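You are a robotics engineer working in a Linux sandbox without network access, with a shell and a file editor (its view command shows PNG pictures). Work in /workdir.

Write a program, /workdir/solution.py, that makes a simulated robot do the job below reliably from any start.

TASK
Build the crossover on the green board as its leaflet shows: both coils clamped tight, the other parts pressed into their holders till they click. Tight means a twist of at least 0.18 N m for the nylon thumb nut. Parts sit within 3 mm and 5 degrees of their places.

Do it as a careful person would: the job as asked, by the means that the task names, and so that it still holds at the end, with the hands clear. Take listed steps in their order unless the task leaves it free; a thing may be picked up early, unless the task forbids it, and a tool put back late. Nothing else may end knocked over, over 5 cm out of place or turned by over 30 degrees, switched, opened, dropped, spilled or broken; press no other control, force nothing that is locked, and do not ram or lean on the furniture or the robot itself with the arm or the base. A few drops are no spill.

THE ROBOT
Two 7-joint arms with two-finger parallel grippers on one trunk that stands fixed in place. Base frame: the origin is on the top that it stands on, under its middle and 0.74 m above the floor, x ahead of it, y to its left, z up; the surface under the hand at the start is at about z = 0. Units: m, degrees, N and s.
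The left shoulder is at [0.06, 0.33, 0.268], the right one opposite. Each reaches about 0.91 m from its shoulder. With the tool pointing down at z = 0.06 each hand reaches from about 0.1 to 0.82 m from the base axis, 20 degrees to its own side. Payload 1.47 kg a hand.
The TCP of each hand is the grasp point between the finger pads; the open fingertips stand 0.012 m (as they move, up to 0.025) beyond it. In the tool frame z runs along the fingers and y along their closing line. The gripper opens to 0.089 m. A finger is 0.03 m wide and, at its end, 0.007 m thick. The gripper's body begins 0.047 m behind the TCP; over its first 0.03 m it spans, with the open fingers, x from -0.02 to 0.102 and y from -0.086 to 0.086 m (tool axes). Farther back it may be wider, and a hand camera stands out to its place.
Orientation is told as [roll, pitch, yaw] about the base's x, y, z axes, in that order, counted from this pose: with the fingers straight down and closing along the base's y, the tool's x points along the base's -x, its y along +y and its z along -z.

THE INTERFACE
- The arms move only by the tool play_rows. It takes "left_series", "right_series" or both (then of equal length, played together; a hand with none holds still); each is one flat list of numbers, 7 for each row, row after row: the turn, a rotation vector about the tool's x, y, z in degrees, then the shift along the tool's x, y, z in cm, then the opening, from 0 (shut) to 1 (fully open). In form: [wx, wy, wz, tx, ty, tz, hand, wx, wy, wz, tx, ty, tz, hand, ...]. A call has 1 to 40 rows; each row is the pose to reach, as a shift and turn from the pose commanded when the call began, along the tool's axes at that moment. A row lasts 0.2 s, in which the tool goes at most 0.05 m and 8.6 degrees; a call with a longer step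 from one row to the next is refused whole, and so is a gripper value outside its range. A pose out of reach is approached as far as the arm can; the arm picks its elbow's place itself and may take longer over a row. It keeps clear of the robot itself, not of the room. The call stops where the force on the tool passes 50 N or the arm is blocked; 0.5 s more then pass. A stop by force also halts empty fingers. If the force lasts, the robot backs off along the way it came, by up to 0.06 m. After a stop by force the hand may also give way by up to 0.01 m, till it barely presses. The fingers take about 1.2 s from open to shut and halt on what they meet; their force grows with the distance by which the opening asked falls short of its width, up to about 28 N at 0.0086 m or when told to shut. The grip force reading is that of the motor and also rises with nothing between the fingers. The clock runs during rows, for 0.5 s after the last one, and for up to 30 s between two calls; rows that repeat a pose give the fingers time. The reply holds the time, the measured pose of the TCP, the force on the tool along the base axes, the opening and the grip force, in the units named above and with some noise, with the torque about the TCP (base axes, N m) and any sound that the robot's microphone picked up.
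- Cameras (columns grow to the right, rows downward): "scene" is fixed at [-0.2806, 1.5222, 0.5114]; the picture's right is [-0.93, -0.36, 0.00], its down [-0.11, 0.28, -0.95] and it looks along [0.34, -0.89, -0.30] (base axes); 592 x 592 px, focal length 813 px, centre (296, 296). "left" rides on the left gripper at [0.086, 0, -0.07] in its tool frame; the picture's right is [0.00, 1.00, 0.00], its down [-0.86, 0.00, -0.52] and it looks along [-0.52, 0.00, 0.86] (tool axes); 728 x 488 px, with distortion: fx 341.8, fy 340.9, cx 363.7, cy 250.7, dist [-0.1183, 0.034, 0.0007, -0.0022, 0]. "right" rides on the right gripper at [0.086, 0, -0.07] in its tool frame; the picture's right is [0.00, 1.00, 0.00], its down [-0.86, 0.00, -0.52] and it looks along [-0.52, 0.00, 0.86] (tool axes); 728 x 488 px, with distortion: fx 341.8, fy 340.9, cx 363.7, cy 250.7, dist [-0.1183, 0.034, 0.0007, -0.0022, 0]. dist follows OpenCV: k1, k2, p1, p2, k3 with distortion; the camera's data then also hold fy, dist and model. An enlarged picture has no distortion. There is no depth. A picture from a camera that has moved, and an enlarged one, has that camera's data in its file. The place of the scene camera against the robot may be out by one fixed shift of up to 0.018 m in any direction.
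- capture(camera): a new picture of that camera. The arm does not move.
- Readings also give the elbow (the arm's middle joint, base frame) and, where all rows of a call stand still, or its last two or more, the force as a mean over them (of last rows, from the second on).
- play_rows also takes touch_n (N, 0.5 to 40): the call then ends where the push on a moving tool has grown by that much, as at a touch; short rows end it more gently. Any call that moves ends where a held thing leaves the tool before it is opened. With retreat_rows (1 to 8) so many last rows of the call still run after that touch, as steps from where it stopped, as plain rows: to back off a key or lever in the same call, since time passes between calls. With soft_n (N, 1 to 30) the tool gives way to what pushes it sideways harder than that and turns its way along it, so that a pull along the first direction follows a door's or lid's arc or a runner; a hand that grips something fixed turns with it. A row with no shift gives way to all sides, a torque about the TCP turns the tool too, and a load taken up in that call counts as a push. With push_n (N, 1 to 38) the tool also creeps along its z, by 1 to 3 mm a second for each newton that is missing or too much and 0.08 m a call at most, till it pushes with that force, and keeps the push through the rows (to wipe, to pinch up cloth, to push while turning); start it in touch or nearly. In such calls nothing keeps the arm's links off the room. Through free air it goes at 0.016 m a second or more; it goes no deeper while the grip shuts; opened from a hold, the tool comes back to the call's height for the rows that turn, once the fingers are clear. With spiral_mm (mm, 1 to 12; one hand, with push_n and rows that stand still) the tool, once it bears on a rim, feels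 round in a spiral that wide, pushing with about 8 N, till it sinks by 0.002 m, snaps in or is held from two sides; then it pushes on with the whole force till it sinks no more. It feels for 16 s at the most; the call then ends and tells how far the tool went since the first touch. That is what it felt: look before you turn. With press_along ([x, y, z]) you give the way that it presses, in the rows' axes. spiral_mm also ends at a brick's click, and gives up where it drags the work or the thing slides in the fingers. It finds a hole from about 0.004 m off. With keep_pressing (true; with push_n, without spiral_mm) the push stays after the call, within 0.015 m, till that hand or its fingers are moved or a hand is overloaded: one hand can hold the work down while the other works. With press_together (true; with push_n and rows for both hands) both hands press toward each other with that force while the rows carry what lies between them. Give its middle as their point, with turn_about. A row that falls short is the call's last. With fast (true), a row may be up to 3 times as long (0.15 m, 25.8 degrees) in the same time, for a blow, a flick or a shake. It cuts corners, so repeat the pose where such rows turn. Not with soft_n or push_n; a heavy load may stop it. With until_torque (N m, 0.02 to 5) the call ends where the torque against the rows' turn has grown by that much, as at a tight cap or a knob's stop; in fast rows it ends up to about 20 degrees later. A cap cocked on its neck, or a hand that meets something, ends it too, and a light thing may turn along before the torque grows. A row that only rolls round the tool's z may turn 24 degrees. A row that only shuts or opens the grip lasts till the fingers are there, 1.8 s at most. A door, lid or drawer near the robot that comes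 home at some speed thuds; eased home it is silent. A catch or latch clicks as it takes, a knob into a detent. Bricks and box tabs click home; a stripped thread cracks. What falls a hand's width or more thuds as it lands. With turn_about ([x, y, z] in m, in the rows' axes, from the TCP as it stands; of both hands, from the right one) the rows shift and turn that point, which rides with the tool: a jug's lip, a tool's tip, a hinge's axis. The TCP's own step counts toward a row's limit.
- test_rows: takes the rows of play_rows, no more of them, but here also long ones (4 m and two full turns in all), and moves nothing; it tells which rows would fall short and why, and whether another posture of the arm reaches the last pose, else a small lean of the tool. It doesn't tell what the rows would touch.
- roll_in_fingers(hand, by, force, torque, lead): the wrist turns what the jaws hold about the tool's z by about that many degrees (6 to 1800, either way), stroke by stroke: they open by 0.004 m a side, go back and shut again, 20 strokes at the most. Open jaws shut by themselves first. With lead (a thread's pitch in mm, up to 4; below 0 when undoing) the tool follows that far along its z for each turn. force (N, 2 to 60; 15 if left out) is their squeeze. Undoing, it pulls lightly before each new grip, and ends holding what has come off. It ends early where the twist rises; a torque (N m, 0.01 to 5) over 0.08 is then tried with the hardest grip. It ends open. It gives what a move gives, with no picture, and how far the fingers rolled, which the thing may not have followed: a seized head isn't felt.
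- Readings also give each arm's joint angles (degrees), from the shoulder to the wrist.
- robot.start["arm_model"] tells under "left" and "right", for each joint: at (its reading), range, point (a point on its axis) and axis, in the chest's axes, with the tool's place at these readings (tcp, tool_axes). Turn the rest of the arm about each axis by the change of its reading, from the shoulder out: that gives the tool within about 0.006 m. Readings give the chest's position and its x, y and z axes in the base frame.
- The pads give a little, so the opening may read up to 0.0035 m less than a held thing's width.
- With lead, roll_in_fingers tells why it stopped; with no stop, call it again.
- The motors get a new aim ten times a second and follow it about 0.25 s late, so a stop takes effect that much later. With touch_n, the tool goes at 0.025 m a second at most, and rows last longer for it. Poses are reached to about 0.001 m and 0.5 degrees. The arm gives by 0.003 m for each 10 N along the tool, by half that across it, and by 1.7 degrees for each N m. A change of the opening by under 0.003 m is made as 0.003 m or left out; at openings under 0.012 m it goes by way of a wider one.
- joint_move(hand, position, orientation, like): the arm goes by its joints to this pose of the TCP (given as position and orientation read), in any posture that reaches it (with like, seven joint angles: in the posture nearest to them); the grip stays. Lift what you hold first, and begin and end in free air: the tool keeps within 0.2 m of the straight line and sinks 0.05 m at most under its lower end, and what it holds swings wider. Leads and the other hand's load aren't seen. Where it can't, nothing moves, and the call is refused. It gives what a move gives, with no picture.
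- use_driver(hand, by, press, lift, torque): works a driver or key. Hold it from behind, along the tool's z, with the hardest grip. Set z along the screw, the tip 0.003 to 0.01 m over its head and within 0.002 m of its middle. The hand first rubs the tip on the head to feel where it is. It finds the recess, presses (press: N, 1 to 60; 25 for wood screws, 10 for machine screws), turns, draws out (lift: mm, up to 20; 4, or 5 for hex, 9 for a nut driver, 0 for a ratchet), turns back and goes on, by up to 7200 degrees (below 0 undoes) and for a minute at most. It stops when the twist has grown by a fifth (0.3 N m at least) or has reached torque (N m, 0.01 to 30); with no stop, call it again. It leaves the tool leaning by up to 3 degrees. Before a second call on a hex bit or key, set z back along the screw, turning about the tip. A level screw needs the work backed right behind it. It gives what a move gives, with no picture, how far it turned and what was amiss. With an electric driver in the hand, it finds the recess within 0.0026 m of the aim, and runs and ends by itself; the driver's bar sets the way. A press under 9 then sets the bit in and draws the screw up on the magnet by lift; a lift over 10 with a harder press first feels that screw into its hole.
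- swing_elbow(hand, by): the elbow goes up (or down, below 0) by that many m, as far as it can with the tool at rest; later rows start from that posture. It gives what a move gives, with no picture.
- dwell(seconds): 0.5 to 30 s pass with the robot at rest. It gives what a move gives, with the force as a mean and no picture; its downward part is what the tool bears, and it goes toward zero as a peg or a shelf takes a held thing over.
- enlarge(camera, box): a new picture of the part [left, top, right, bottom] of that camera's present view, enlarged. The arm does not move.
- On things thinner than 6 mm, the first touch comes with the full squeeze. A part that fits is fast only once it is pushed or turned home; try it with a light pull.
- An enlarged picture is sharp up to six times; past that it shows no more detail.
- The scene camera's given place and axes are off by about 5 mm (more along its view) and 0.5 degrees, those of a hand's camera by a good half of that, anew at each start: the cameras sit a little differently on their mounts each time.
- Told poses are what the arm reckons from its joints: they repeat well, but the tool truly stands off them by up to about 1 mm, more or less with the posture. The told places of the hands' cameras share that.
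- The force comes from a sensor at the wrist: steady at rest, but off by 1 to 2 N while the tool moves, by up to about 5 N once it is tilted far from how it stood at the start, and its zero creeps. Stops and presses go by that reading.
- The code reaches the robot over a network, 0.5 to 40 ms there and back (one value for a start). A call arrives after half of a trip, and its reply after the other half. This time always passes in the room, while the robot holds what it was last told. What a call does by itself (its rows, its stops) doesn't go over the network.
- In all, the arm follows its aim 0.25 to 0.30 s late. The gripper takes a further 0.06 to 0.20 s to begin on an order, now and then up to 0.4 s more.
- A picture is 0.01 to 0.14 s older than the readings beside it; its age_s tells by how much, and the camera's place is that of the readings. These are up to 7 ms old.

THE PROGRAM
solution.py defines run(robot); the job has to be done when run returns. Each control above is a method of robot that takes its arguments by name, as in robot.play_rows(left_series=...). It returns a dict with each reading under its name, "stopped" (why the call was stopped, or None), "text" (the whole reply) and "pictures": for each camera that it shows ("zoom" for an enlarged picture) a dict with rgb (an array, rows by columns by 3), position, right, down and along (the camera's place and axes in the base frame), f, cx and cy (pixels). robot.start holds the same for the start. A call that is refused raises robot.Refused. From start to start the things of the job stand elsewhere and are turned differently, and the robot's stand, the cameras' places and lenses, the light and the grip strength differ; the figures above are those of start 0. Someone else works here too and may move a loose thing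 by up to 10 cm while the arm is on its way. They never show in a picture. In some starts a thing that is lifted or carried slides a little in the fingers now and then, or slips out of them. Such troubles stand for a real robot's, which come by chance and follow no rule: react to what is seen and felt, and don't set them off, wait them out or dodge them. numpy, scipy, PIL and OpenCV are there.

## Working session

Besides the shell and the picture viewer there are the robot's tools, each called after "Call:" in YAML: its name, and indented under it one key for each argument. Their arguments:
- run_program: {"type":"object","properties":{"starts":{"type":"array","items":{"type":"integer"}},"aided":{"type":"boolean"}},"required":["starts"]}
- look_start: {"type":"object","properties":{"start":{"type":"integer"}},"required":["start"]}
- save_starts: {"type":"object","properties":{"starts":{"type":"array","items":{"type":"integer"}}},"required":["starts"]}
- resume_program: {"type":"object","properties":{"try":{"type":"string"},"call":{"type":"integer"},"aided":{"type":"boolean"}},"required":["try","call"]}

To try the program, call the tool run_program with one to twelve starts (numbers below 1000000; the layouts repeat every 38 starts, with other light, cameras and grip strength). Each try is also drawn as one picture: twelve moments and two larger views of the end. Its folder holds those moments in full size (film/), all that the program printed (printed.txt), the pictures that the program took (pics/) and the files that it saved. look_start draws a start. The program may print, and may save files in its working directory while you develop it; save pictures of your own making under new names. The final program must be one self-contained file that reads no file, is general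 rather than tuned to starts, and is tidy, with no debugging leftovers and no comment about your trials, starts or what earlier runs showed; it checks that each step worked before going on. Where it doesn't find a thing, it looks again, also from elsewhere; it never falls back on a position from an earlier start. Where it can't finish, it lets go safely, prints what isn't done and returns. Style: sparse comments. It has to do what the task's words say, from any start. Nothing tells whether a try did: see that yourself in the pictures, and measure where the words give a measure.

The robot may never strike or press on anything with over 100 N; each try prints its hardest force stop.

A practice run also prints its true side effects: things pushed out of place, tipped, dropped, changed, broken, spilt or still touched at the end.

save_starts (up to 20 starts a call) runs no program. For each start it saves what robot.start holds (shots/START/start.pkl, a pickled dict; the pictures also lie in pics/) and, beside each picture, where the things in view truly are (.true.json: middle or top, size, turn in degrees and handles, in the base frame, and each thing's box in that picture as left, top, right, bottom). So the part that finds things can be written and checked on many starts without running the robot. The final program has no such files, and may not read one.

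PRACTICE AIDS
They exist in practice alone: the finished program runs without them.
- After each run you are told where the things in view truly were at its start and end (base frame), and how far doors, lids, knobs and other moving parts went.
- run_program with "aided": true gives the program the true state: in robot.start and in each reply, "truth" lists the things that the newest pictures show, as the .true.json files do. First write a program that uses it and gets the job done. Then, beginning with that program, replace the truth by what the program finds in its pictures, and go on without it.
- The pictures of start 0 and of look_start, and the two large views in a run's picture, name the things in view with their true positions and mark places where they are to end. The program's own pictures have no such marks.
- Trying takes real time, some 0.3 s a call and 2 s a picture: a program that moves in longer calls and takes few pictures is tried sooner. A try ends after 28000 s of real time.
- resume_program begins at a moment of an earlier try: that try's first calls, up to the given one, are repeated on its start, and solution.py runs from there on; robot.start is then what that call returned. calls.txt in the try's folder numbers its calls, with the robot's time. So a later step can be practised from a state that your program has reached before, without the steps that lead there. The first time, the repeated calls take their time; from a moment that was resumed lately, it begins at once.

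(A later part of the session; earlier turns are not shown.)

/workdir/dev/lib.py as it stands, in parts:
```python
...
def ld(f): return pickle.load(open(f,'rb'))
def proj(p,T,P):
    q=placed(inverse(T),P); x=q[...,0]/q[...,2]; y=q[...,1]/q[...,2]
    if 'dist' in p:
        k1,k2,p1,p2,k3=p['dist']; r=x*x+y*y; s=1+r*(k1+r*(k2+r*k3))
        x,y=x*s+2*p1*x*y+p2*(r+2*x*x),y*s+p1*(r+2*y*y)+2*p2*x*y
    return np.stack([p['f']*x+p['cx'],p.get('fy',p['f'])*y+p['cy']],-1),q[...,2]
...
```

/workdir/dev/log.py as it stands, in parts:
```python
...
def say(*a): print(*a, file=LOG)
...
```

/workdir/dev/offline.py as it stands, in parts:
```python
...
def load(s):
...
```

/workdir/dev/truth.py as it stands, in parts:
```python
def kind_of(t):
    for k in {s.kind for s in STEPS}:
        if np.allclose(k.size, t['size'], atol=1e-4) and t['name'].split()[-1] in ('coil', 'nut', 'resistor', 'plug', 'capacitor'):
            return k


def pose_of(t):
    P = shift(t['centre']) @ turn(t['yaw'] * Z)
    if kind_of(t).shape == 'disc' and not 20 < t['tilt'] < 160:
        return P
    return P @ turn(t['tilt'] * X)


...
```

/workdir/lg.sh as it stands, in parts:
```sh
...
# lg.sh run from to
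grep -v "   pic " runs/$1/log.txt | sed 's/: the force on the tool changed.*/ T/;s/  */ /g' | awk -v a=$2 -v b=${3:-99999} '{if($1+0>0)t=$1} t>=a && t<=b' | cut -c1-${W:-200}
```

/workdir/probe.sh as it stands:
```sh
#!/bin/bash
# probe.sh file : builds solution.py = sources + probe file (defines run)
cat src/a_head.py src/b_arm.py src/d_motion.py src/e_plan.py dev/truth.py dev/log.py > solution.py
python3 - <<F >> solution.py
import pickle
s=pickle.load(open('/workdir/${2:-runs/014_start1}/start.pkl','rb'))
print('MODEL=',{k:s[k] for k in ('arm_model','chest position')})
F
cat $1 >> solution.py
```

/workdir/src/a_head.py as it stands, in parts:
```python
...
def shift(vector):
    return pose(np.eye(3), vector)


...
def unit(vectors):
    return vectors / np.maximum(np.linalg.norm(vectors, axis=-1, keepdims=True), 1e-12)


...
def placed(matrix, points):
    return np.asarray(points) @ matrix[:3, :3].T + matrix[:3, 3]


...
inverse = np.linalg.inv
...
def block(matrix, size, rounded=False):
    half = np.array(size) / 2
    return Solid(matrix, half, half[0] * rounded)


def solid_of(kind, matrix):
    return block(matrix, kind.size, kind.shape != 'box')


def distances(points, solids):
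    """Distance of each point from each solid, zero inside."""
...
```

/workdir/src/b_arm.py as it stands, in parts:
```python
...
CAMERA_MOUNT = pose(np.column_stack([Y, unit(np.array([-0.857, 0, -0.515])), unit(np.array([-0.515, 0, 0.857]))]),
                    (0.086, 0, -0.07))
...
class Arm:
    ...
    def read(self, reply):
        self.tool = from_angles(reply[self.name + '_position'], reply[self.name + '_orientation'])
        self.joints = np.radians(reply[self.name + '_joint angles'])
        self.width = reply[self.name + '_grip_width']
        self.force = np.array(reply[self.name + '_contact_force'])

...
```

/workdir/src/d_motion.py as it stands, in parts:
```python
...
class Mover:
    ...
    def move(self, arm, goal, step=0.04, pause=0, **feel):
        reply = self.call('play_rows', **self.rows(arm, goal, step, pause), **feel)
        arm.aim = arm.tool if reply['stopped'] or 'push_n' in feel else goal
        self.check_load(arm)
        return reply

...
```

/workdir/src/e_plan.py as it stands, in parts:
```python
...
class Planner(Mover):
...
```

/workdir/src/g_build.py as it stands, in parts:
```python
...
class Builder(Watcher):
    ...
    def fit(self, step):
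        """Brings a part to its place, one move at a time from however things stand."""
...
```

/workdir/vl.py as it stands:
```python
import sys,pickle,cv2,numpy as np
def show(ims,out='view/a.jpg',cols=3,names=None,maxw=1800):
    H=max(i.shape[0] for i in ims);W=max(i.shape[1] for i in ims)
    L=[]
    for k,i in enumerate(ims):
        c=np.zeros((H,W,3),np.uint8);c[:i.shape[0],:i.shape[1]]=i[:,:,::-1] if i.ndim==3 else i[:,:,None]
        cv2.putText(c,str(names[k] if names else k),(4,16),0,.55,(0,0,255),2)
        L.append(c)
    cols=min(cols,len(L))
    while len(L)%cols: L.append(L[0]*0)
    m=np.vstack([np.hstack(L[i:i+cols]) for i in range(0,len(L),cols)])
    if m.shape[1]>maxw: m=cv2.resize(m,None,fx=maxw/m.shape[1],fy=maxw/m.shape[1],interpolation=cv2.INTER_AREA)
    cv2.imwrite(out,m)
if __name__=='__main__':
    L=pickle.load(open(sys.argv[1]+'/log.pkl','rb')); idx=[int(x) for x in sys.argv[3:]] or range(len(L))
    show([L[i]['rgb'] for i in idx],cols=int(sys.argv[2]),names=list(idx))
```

```bash
cd /workdir && c(){ sed -n "$2p" runs/021_start$1/log.txt | grep -v "  pic " | sed 's/: the force on the tool changed.*/ T/;s/  */ /g' | cut -c1-${3:-190}; echo; }; c 8 80,89; c 8 211,232; c 2 372,384; grep -h "snap" runs/021_*/log.txt | awk '{print $5}' | sort | uniq -c; for s in 0 2 3 4 5 6 7 8 9 10 11 12; do cp runs/021_start$s/seen.json dev/layouts/$s.json; done; du -sh runs/021_start2; df -h /workdir | tail -1
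```

```text
 119.8 joint r [428. -84. 292.5] F [ 0.1 -0.2 -1.3] w43.7 g27 [63, -36, -25, 155, 71, 3, -139] 
 121.0 joint r [375.4 -29.3 285.6] F [-0.1 -0.1 -1.1] w43.7 g28 [55, -32, -17, 152, 48, 25, -133] 
 122.7 joint r [ 341.8 -218.5 134.9] F [ 0. -0.2 -1.3] w43.2 g27 [22, -25, 0, 158, 0, 48, -108] 
 inhand small coil [-0.7 -0.2 0.8] tilt 0 exp 0 
 123.7 play_ r [ 341.9 -218.5 90.9] F [-0.5 -0.6 -1.2] w43.2 g26 
 128.1 play_ r {'touch_n': 4} [ 342.6 -218. 57.7] F [-0.3 -0.2 0. ] w43.2 g27 stopped in row 19 (right hand) T
 129.2 play_ r {'touch_n': 9} [ 342.5 -218.1 57.6] F [-0.7 -0.4 0.3] w43.2 g27 stopped in row 3 (right hand) T
 130.4 play_ r [ 341.1 -218.3 134. ] F [-0.2 -0.2 -1.4] w43.2 g27 

 inhand green resistor [1.1 0.6 1. ] tilt 0 exp 0 
 613.5 play_ l [ 247.9 -139. 74. ] F [-0.6 -0.6 0. ] w12.0 g28 
 615.9 play_ l {'touch_n': 4} [ 247.4 -138.8 61.2] F [-1. 0.5 0.5] w12.0 g28 stopped in row 9 (left hand) T
 617.7 play_ l {'push_n': 10} [ 247.4 -138.8 61.2] F [-2.8 4.6 8.6] w12.0 g28 
 619.4 play_ l {'push_n': 20} [ 247.5 -139. 61.1] F [-5.3 8.4 18.3] w12.0 g28 
 621.2 play_ l {'push_n': 30} [ 248. -139.7 61.2] F [-7.2 13.5 29.8] w12.0 g28 
 622.4 play_ l [ 248.1 -137.6 125.1] F [-0.4 -0.1 0.2] w12.0 g28 
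 623.4 joint l [ 248.2 -138.8 141.8] F [-1. 0. 0.] w12.0 g28 [69, 12, -1, 116, 0, 51, 158] 
 inhand green resistor [ 0. 0.8 -0.4] tilt 0 exp 0 
 624.5 play_ l [ 248.3 -138.2 73.8] F [-0.2 0. 0.5] w12.0 g27 
 626.9 play_ l {'touch_n': 4} [ 248. -139.2 61.2] F [-0.5 0.4 0.3] w12.0 g28 stopped in row 9 (left hand) T
 628.6 play_ l {'push_n': 10} [ 248. -139.3 61.2] F [-2.2 4.3 8.4] w12.0 g28 
 630.4 play_ l {'push_n': 20} [ 248.1 -139.3 61. ] F [-5.5 9.7 19.9] w12.0 g27 
 632.1 play_ l {'push_n': 30} [ 247.7 -139.2 55.7] F [-7.7 14.5 31.3] w12.0 g28 heard: snap
 633.9 play_ l [ 247.1 -138.5 55.6] F [-0.4 0.3 0.3] w19.9 g0 
 635.1 play_ l [ 247.5 -137.9 126.7] F [-0.7 0. -0.4] w19.9 g0 
 639.6 joint l [383.7 437.4 360.7] F [-0.6 0. -0.3] w19.9 g0 [-18, -26, 0, 120, 0, 86, -2] 
 641.5 joint l [239.5 540.5 400.1] F [-0.6 -0.2 -0.2] w19.9 g0 [-50, -37, 0, 121, 0, 96, -60] 

 869.7 play_ r {'touch_n': 3} [322.5 100.7 29.8] F [-0.3 1.3 0.9] w29.6 g28 stopped in row 13 (right hand) T
 870.9 play_ r [322.5 100.7 29.8] F [-0.4 1. 0.5] w43.2 g0 
 872.1 play_ r [331.5 107. 113.9] F [-0.6 1.2 0.3] w43.2 g0 
 873.8 joint r [309.4 93.9 111.3] F [-0.6 1.2 0.3] w43.2 g0 [55, 13, 5, 121, -2, 46, -149] 
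 874.6 play_ r [309.6 94.1 111.3] F [-0.7 1.1 0.2] w43.2 g0 
 875.6 play_ r [310.8 93.8 112.4] F [-0.5 0.8 0.4] w43.2 g0 
 879.8 play_ r {'touch_n': 5} [310.6 94.1 26.4] F [-0.5 1.1 0.4] w43.2 g0 
 881.1 play_ r [310.6 94. 26.5] F [-0.5 1.2 0.5] w29.1 g28 
 882.4 play_ r [310.3 93.5 111.6] F [-0.6 1.2 -0.2] w29.1 g28 
 885.2 joint r [283.7 -19.6 143.7] F [-0.5 0.9 -0.2] w29.1 g27 [39, 8, 2, 123, 22, 75, -75] 
 888.2 joint r [288.1 -8.1 198.2] F [0.2 0.7 0. ] w29.1 g28 [20, 22, -3, 128, 67, 104, 27] 

      6 10}
      6 20,
     60 20}
     14 30}
170M	runs/021_start2
/dev/vda        252G  4.4G   77G   6% /
```

```bash
cd /workdir && grep -n "61[357]\.\|619\." runs/021_start8/calls.txt | cut -c1-120; cat dev/p2.py | head -20
cat > dev/p1.py <<'E'
def run(robot):
    robot.start.update(MODEL)
    c = Planner(robot); arm = c.arms[0]; arm.opening = 0
    base = arm.tool.copy()
    inward = unit((arm.base - arm.tool[:3, 3]) * (1, 1, 0))
    for lean, f in ((0, 10), (.12, 10), (.24, 10), (.36, 10), (.24, 15), (.24, 18), (.24, 21), (.24, 24), (.24, 27)):
        r = c.move(arm, arm.aim, pause=5, push_n=f, press_along=(unit(inward * lean - Z) @ arm.aim[:3, :3]).tolist())
        say('lean', lean, r['left_moment'])
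        if 'snap' in r['text']: break
        c.move(arm, shift(.004 * Z) @ base); c.move(arm, shift(-.003 * Z) @ base, step=.002, touch_n=4)
E
./probe.sh dev/p1.py runs/021_start8
```

```text
212:212 613.5 s play_rows
213:213 615.9 s play_rows
214:214 617.7 s play_rows
215:215 619.4 s play_rows
def run(robot):
    c=Planner(robot); k=int(robot.start['left_position'][0]*1e4); rng=np.random.default_rng(k); out=[]
    a=c.arms[int(abs(robot.start['left_position'][0]-.3691)<.001)]; o=c.other(a)
    pickle.dump({k: v for k, v in robot.start.items() if k != 'pictures'}, open('start.pkl', 'wb'))
    for b in c.arms: c.move(b, shift((0.36 - b.tool[2, 3]) * Z) @ b.aim)
    c.park(o); c.park(a); c.grip(a,.04)
    c.scenery=[block(shift((.72,0,.1)),(.56,3,.4))]; c.floor=.02
    nb=o.balls(o.joints[None],.089)
    def go(q):
        T=a.forward(q[None])[0][0]
        try: r=c.call('joint_move',hand=a.name,position=T[:3,3].tolist(),orientation=to_angles(T),like=np.degrees(q).tolist()); a.aim=a.tool; return r['text'] if ('leant' in r['text'] or r['stopped']) else 'ok'
        except Trouble as e: return str(e)
    while len(out)<170:
        G=np.array([downward((rng.uniform(-.05,.3),rng.uniform(-.55,.55),rng.uniform(.045,.12)),rng.uniform(0,360))@turn(Y*rng.choice([0,0,rng.uniform(-30,50)])) for _ in range(10)])
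        Q,_=a.postures(G)
        if not len(Q): continue
        g,h=c.gaps(a,Q,.04,None,nb); Q=Q[(g>-.005)&(g<.05)&(h>0)&(abs(Q[:,5])>.25)]
        if not len(Q): continue
        q=Q[rng.integers(len(Q))]
        V=q+rng.normal(0,.13,(200,7)); g,h=c.gaps(a,V,.04,None,nb); g[~a.in_range(V)|(h<0)]=-1
```

Call:
resume_program:
  try: "021_start8"
  call: 213
  aided: true

```text
start 8: the program ran to its end; ended at 621 s after 7 calls; force stops 0; side effects: xo green is still touched; picture: runs/022_start8/film.png
truly, at the start (base frame, m): large coil middle [0.309, 0.072, 0.014], turned -83.0 degrees; small coil middle [0.198, -0.308, 0.01], turned -71.0 degrees; nylon thumb nut middle [0.163, -0.224, 0.008], turned 41.0 degrees; nylon thumb nut middle [0.185, 0.217, 0.008], turned 1.0 degrees; ceramic resistor middle [0.472, 0.17, 0.007], turned 66.0 degrees; ceramic resistor middle [0.396, -0.396, 0.006], turned -175.0 degrees; terminal plug middle [0.433, -0.147, 0.007], turned -110.0 degrees; terminal plug middle [0.421, -0.058, 0.007], turned 153.0 degrees; film capacitor middle [0.279, -0.441, 0.011], turned -39.0 degrees; film capacitor middle [0.129, -0.11, 0.008], turned -118.0 degrees; round capacitor middle [0.434, -0.239, 0.015], turned -42.0 degrees; round capacitor middle [0.196, 0.069, 0.011], turned 123.0 degrees; crossover leaflet middle [0.597, -0.179, 0.133], turned -89.0 degrees; crossover board middle [0.3, -0.13, 0.035], turned -90.0 degrees; felt pad middle [0.385, -0.54, 0.01], turned 90.0 degrees
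truly, at the end (base frame, m): large coil middle [0.336, -0.05, 0.035], turned -110.0 degrees; small coil middle [0.342, -0.217, 0.031], turned 6.0 degrees; ceramic resistor middle [0.292, -0.137, 0.032], turned 90.0 degrees; ceramic resistor middle [0.248, -0.137, 0.03], turned 90.0 degrees; terminal plug middle [0.433, -0.147, 0.007], turned -110.0 degrees; terminal plug middle [0.421, -0.058, 0.007], turned 153.0 degrees; film capacitor middle [0.279, -0.441, 0.011], turned -39.0 degrees; film capacitor middle [0.129, -0.11, 0.008], turned -118.0 degrees; round capacitor middle [0.434, -0.239, 0.015], turned -42.0 degrees; round capacitor middle [0.196, 0.069, 0.011], turned 123.0 degrees; crossover board middle [0.3, -0.129, 0.035], turned -90.0 degrees; crossover leaflet middle [0.597, -0.179, 0.133], turned -89.0 degrees; window brace middle [0.239, -0.585, 0.047], turned -90.0 degrees; window brace middle [0.291, -0.585, 0.047], turned -90.0 degrees; brace rack middle [0.265, -0.585, 0.014], turned -90.0 degrees; felt pad middle [0.385, -0.54, 0.01], turned 90.0 degrees
```

```bash
cd /workdir && sed 's/: the force on the tool changed.*/ T/;s/  */ /g' runs/022_start8/log.txt
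```

```text
 614.0 play_ l {'push_n': 10} [ 247.5 -139.2 59.8] F [-3.6 3.7 10.2] w12.0 g28 
lean 0 [0.18, -0.05, 0.04]
 614.8 play_ l [ 247.5 -139.2 59.8] F [-2.5 -0.8 2.4] w12.0 g28 
 616.0 play_ l {'touch_n': 4} [ 247.6 -138.7 59.8] F [-1.2 -0.5 1. ] w12.0 g29 stopped in row 3 (left hand) T
 617.7 play_ l {'push_n': 10} [ 247.5 -138.8 59.7] F [-4. 2.9 10.4] w12.0 g28 
lean 0.12 [0.12, -0.07, 0.05]
 618.5 play_ l [ 247.5 -138.8 59.7] F [-2.1 -1.2 2.5] w12.0 g28 
 619.6 play_ l {'touch_n': 4} [ 247.6 -138.3 59.7] F [-1. -0.9 0.6] w12.0 g28 stopped in row 3 (left hand) T
 621.3 play_ l {'push_n': 10} [ 247. -138.6 54.9] F [-1.4 -3.6 1.8] w12.0 g28 heard: snap
lean 0.24 [0.07, -0.14, 0.0]
```

```bash
cd /workdir && python3 - <<'E'
exec(open('dev/lib.py').read())
ims=[];N=[]
for s in (0,2,3,4,5,6,7,8,9,10,11,12):
    f=f'runs/021_start{s}/data/00{[2,9][s%2]}_survey.pkl'; ims.append(ld(f)['pic']['rgb']);N.append(s)
show(ims,cols=3,names=N,maxw=1900)
print({k:v for k,v in ld(f)['pic'].items() if k!='rgb'})
E
```

```text
{'position': array([0.527, 0.25 , 0.429]), 'right': array([-0.003, -1.   ,  0.   ]), 'down': array([-0.853,  0.002,  0.522]), 'along': array([-0.522,  0.001, -0.853]), 'f': 341.8, 'cx': 363.7, 'cy': 250.7, 'fy': 340.9, 'dist': array([-0.118,  0.034,  0.001, -0.002,  0.   ]), 'model': 'radial', 'age_s': 0.044}
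```

View /workdir/view/a.jpg

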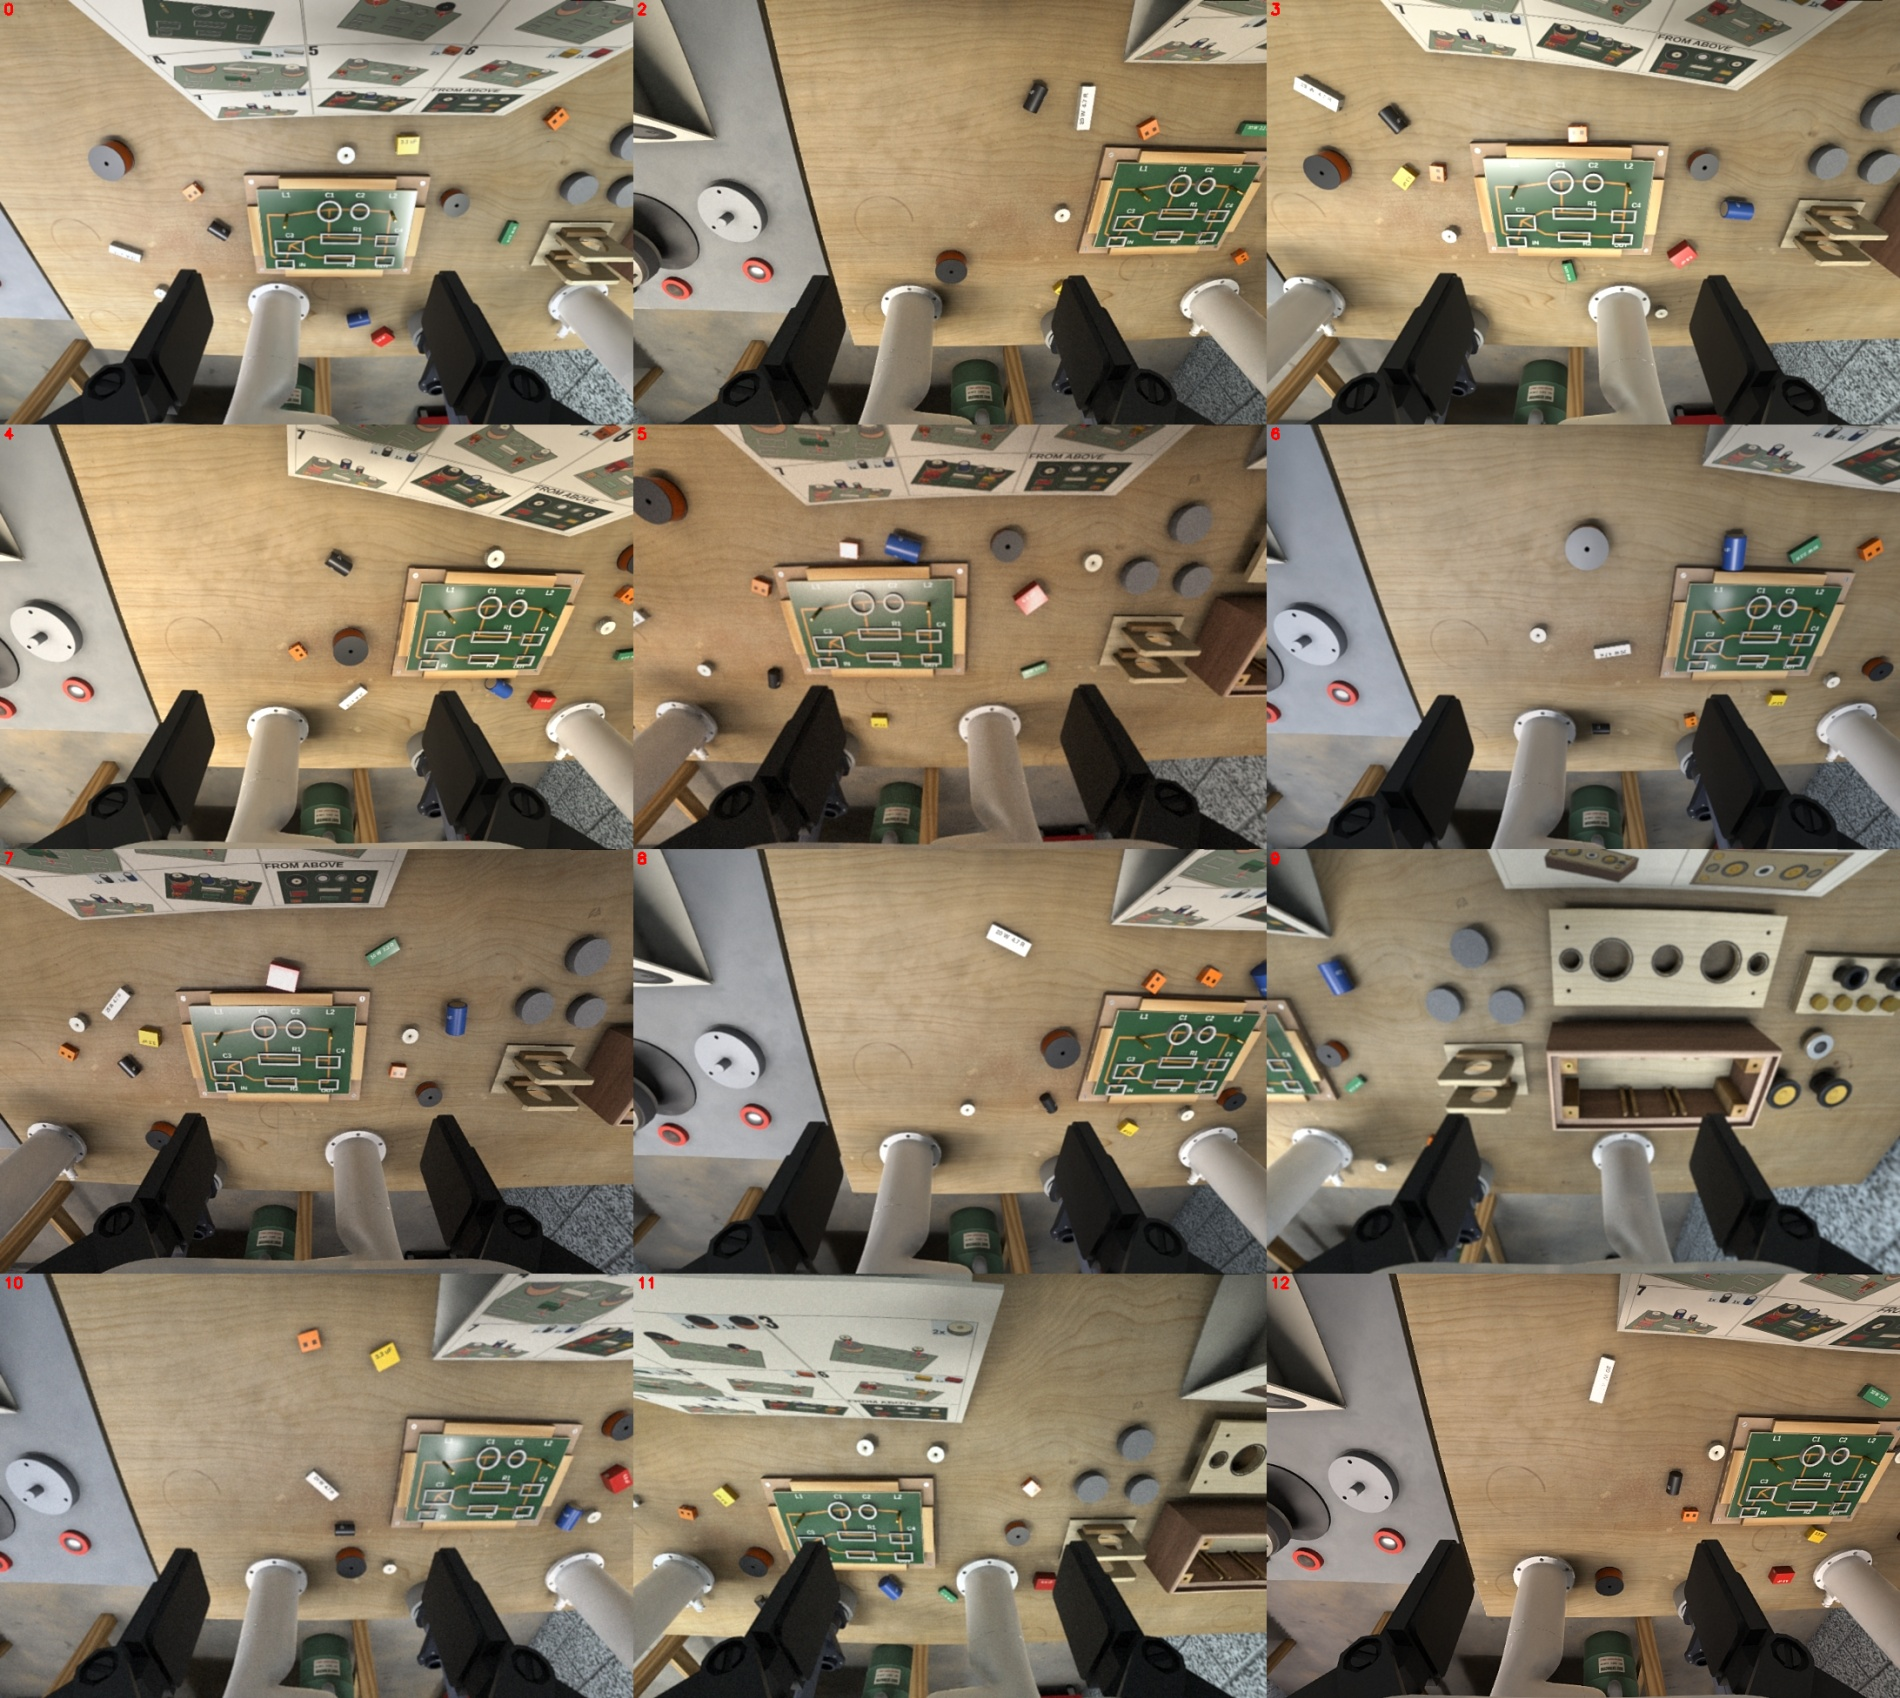

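```bash
cd /workdir && cat > dev/index.py <<'E'
# builds dev/index.pkl: list of (file, tag, kind, arm)
import pickle,glob,sys
I=[]
for f in sorted(glob.glob('/workdir/runs/02[01]_start*/data/*.pkl')):
    d=pickle.load(open(f,'rb')); I.append((f,d['tag'],d.get('kind'),d['arm']))
pickle.dump(I,open('/workdir/dev/index.pkl','wb'))
E
python3 dev/index.py; python3 - <<'E'
exec(open('dev/lib.py').read())
I=ld('dev/index.pkl'); rng=np.random.default_rng(1)
ims=[]
for k in ['white resistor','green resistor','plug','red capacitor','yellow capacitor','black capacitor']:
    F=[i[0] for i in I if i[1]=='sightzoom' and i[2]==k]
    for f in rng.choice(F,7,replace=False):
        im=ld(f)['pic']['rgb']; ims.append(cv2.resize(im[20:480,134:594],(270,270),interpolation=cv2.INTER_AREA))
show(ims,cols=7,maxw=1900)
E
```

```text
(no output)
```

View /workdir/view/a.jpg

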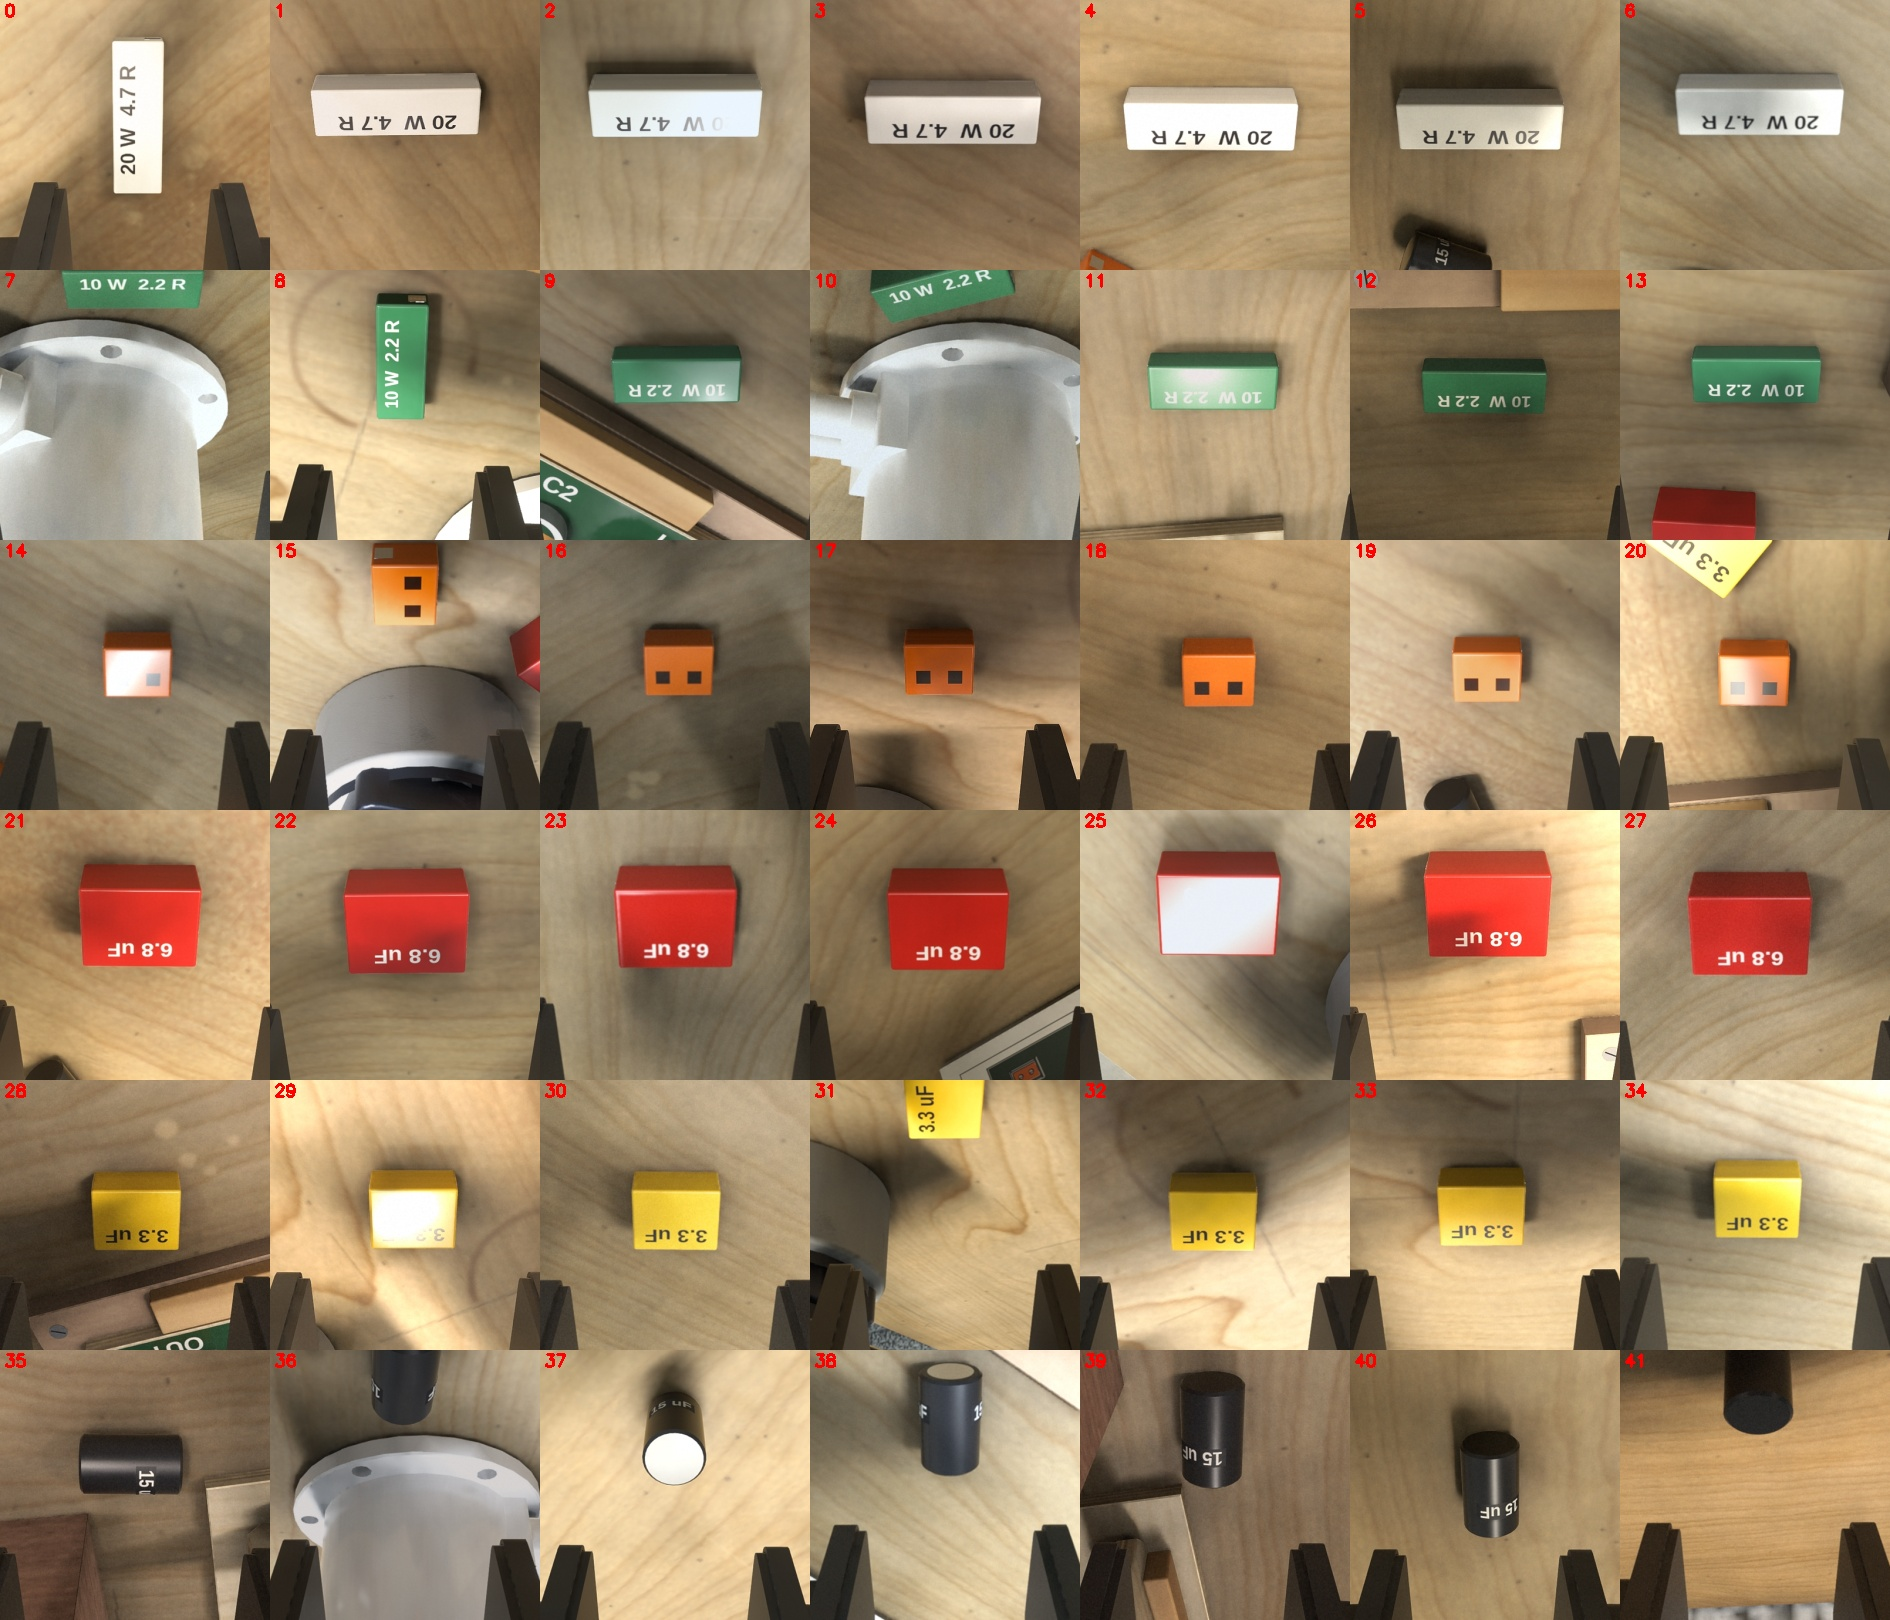

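```bash
cd /workdir && python3 - <<'E'
exec(open('dev/lib.py').read())
I=ld('dev/index.pkl'); rng=np.random.default_rng(1)
ims=[]
for k in ['large coil','small coil','thumb nut','white resistor','green resistor','plug','red capacitor','yellow capacitor','blue capacitor','black capacitor']:
    F=[i[0] for i in I if i[1]=='seatzoom' and i[2]==k]
    for f in rng.choice(F,2,replace=False):
        im=ld(f)['pic']['rgb']; ims.append(cv2.resize(im,(310,310),interpolation=cv2.INTER_AREA))
    F=[i[0] for i in I if i[1]=='taker' and i[2]==k] or [i[0] for i in I if i[1]=='sightzoom' and i[2]==k]
    im=ld(rng.choice(F))['pic']['rgb']; ims.append(cv2.resize(im[150:370,230:450] if len(im)<500 else im,(310,310),interpolation=cv2.INTER_CUBIC))
show(ims,cols=6,maxw=1900)
E
```

```text
(no output)
```

View /workdir/view/a.jpg

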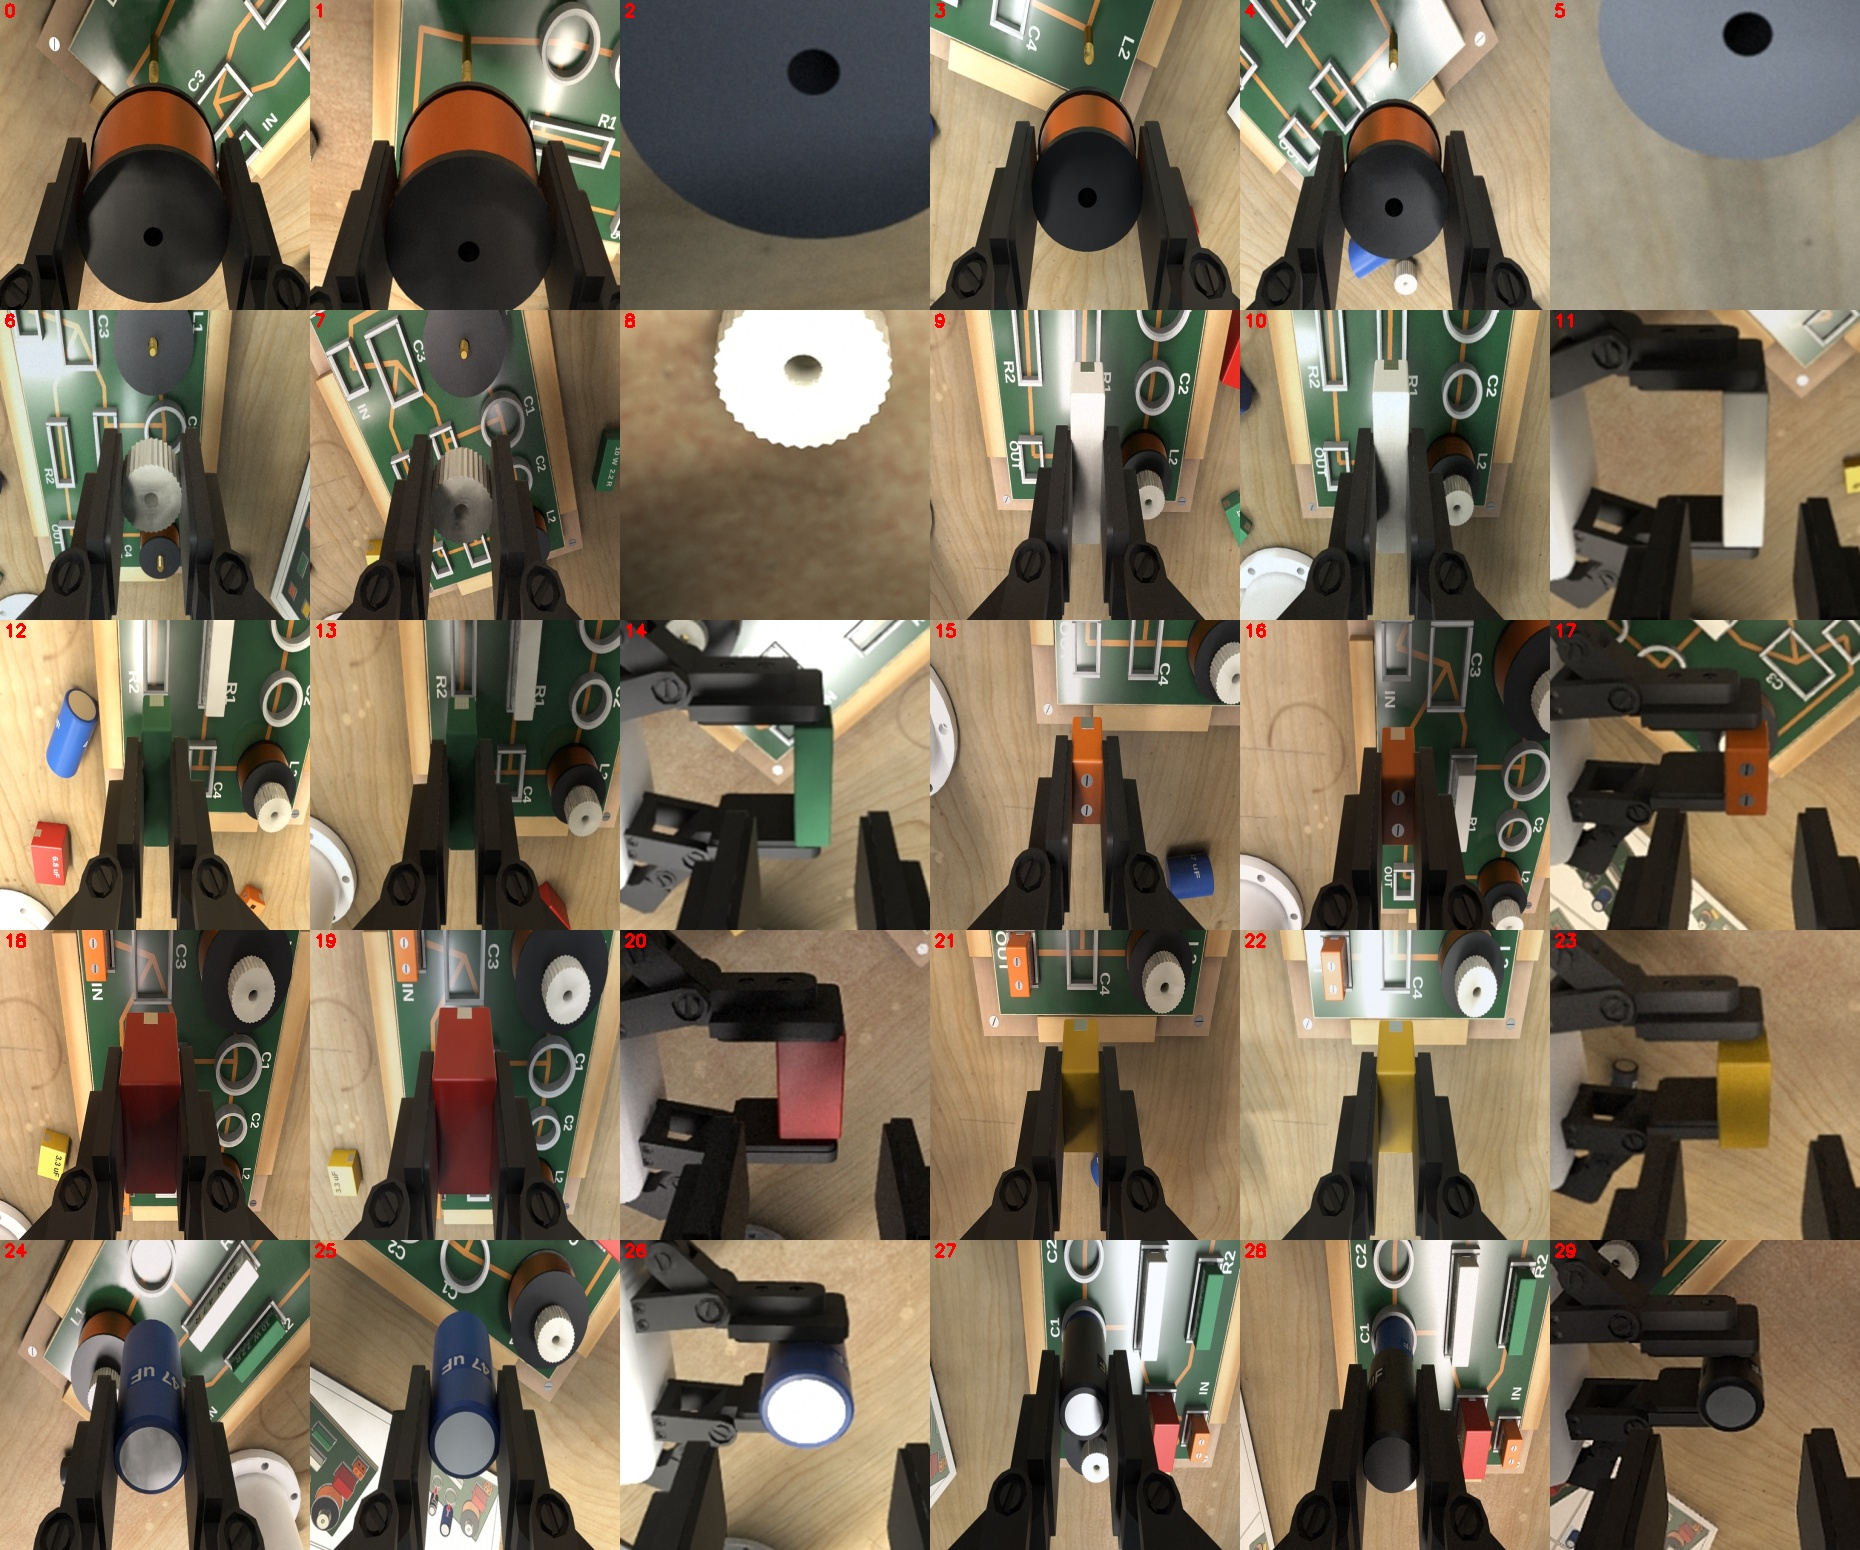

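```bash
cd /workdir
cat > /tmp/c.py <<'E'
exec(open('/workdir/dev/lib.py').read())
I=ld('dev/index.pkl')
d=ld([i[0] for i in I if i[1]=='sightzoom'][0]); print({k:v for k,v in d['pic'].items() if k!='rgb'}); print(d['tool']@CAMERA_MOUNT)
out={}
for s in ['020_start1']+['021_start%d'%k for k in (0,2,3,4,5,6,7,8,9,10,11,12)]:
    seen=json.load(open(f'runs/{s}/seen.json')); B=[t for t in seen if t['name']=='crossover board'][0]['centre']
    sol=[solid_of(kind_of(t),pose_of(t)) for t in seen if kind_of(t)]+[block(shift(B),(.2,.3,.1))]
    g=np.array([(x,y,0) for x in np.arange(.14,.4,.005) for y in np.arange(-.33,.55,.005)+B[1]]); g=g[distances(g,sol).min(1)>.04]
    for arm in ('left','right'):
        L=[]
        for f in [i[0] for i in I if s+'/' in i[0] and i[1]=='survey' and i[3]==arm]:
            d=ld(f);p=d['pic'];T=d['tool']@CAMERA_MOUNT
            uv,z=proj(p,T,g);q=placed(inverse(T),g);ok=(z>0)&(abs(q[:,0]/z)<1.1)&(uv[:,0]>0)&(uv[:,0]<727)&(uv[:,1]>0)&(uv[:,1]<300)
            if ok.sum()<200: continue
            c=np.log(cv2.blur(p['rgb'],(3,3))[uv[ok,1].astype(int),uv[ok,0].astype(int)]+1.)
            L.append(np.c_[c[:,0]-c[:,1],c[:,2]-c[:,1],c[:,1]])
        if not L: continue
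        A=np.vstack(L);m=np.median(A,0);out[s,arm]=m
        print(s[4:],arm[0],m.round(2),'views sd',np.std([np.median(l,0) for l in L],0).round(2),'p2',(np.percentile(A,2,axis=0)-m).round(2),'p98',(np.percentile(A,98,axis=0)-m).round(2))
E
python3 /tmp/c.py
```

```text
{'position': array([0.343, 0.247, 0.181]), 'right': array([ 0.605,  0.797, -0.001]), 'down': array([ 0.682, -0.517,  0.517]), 'along': array([ 0.411, -0.313, -0.856]), 'f': 903.2, 'cx': 362.5, 'cy': 244.6, 'age_s': 0.042}
[[ 0.603  0.683  0.412  0.343]
 [ 0.798 -0.516 -0.312  0.248]
 [ 0.     0.517 -0.856  0.181]
 [ 0.     0.     0.     1.   ]]
start1 l [ 0.12 -0.22  5.09] views sd [0.01 0.01 0.07] p2 [-0.03 -0.07 -0.35] p98 [0.05 0.05 0.25]
start1 r [ 0.12 -0.24  5.14] views sd [0.01 0.01 0.08] p2 [-0.02 -0.06 -0.3 ] p98 [0.04 0.05 0.21]
start0 l [ 0.11 -0.19  5.22] views sd [0.   0.01 0.05] p2 [-0.03 -0.11 -0.3 ] p98 [0.05 0.04 0.14]
start0 r [ 0.15 -0.27  5.05] views sd [0.01 0.02 0.08] p2 [-0.03 -0.09 -0.17] p98 [0.03 0.05 0.19]
start2 l [ 0.17 -0.31  5.06] views sd [0.01 0.02 0.04] p2 [-0.03 -0.09 -0.25] p98 [0.06 0.06 0.21]
start2 r [ 0.17 -0.3   5.05] views sd [0.01 0.02 0.03] p2 [-0.03 -0.09 -0.41] p98 [0.04 0.05 0.15]
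start3 l [ 0.18 -0.3   5.06] views sd [0.01 0.02 0.07] p2 [-0.03 -0.08 -0.32] p98 [0.06 0.06 0.19]
start3 r [ 0.13 -0.26  5.2 ] views sd [0.01 0.01 0.09] p2 [-0.03 -0.08 -0.33] p98 [0.04 0.04 0.18]
start4 l [ 0.17 -0.31  5.19] views sd [0.01 0.02 0.06] p2 [-0.03 -0.09 -0.36] p98 [0.05 0.05 0.2 ]
start4 r [ 0.18 -0.31  5.16] views sd [0.01 0.02 0.08] p2 [-0.03 -0.07 -0.3 ] p98 [0.05 0.06 0.18]
start5 l [ 0.18 -0.31  5.02] views sd [0.01 0.02 0.03] p2 [-0.03 -0.07 -0.36] p98 [0.06 0.07 0.25]
start5 r [ 0.21 -0.31  4.92] views sd [0.01 0.01 0.04] p2 [-0.03 -0.08 -0.39] p98 [0.04 0.05 0.16]
start6 l [ 0.12 -0.18  5.01] views sd [0.01 0.01 0.07] p2 [-0.03 -0.09 -0.42] p98 [0.06 0.04 0.24]
start6 r [ 0.08 -0.17  5.02] views sd [0.01 0.02 0.03] p2 [-0.03 -0.09 -0.4 ] p98 [0.05 0.05 0.22]
start7 l [ 0.17 -0.24  4.98] views sd [0.01 0.02 0.05] p2 [-0.03 -0.08 -0.35] p98 [0.06 0.06 0.17]
start7 r [ 0.16 -0.23  4.91] views sd [0.01 0.01 0.09] p2 [-0.03 -0.07 -0.33] p98 [0.05 0.04 0.15]
start8 l [ 0.14 -0.24  5.06] views sd [0.01 0.02 0.04] p2 [-0.03 -0.09 -0.34] p98 [0.05 0.06 0.2 ]
start8 r [ 0.12 -0.2   4.91] views sd [0.01 0.01 0.1 ] p2 [-0.03 -0.08 -0.48] p98 [0.05 0.05 0.27]
start9 l [ 0.07 -0.15  5.24] views sd [0.01 0.01 0.13] p2 [-0.03 -0.06 -0.51] p98 [0.05 0.04 0.26]
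start9 r [ 0.09 -0.2   5.02] views sd [0.   0.01 0.06] p2 [-0.02 -0.08 -0.36] p98 [0.04 0.04 0.23]
start10 l [ 0.12 -0.19  5.04] views sd [0.   0.01 0.07] p2 [-0.03 -0.08 -0.3 ] p98 [0.05 0.05 0.21]
start10 r [ 0.1  -0.2   4.98] views sd [0.01 0.01 0.07] p2 [-0.02 -0.07 -0.32] p98 [0.05 0.04 0.26]
start11 l [ 0.21 -0.34  4.91] views sd [0.01 0.02 0.05] p2 [-0.03 -0.08 -0.38] p98 [0.05 0.08 0.23]
start11 r [ 0.1  -0.25  4.98] views sd [0.01 0.02 0.07] p2 [-0.04 -0.07 -0.56] p98 [0.04 0.07 0.19]
start12 l [ 0.2  -0.29  4.95] views sd [0.01 0.02 0.06] p2 [-0.03 -0.08 -0.35] p98 [0.06 0.06 0.22]
start12 r [ 0.18 -0.25  4.99] views sd [0.01 0.01 0.03] p2 [-0.03 -0.07 -0.32] p98 [0.04 0.05 0.18]
```

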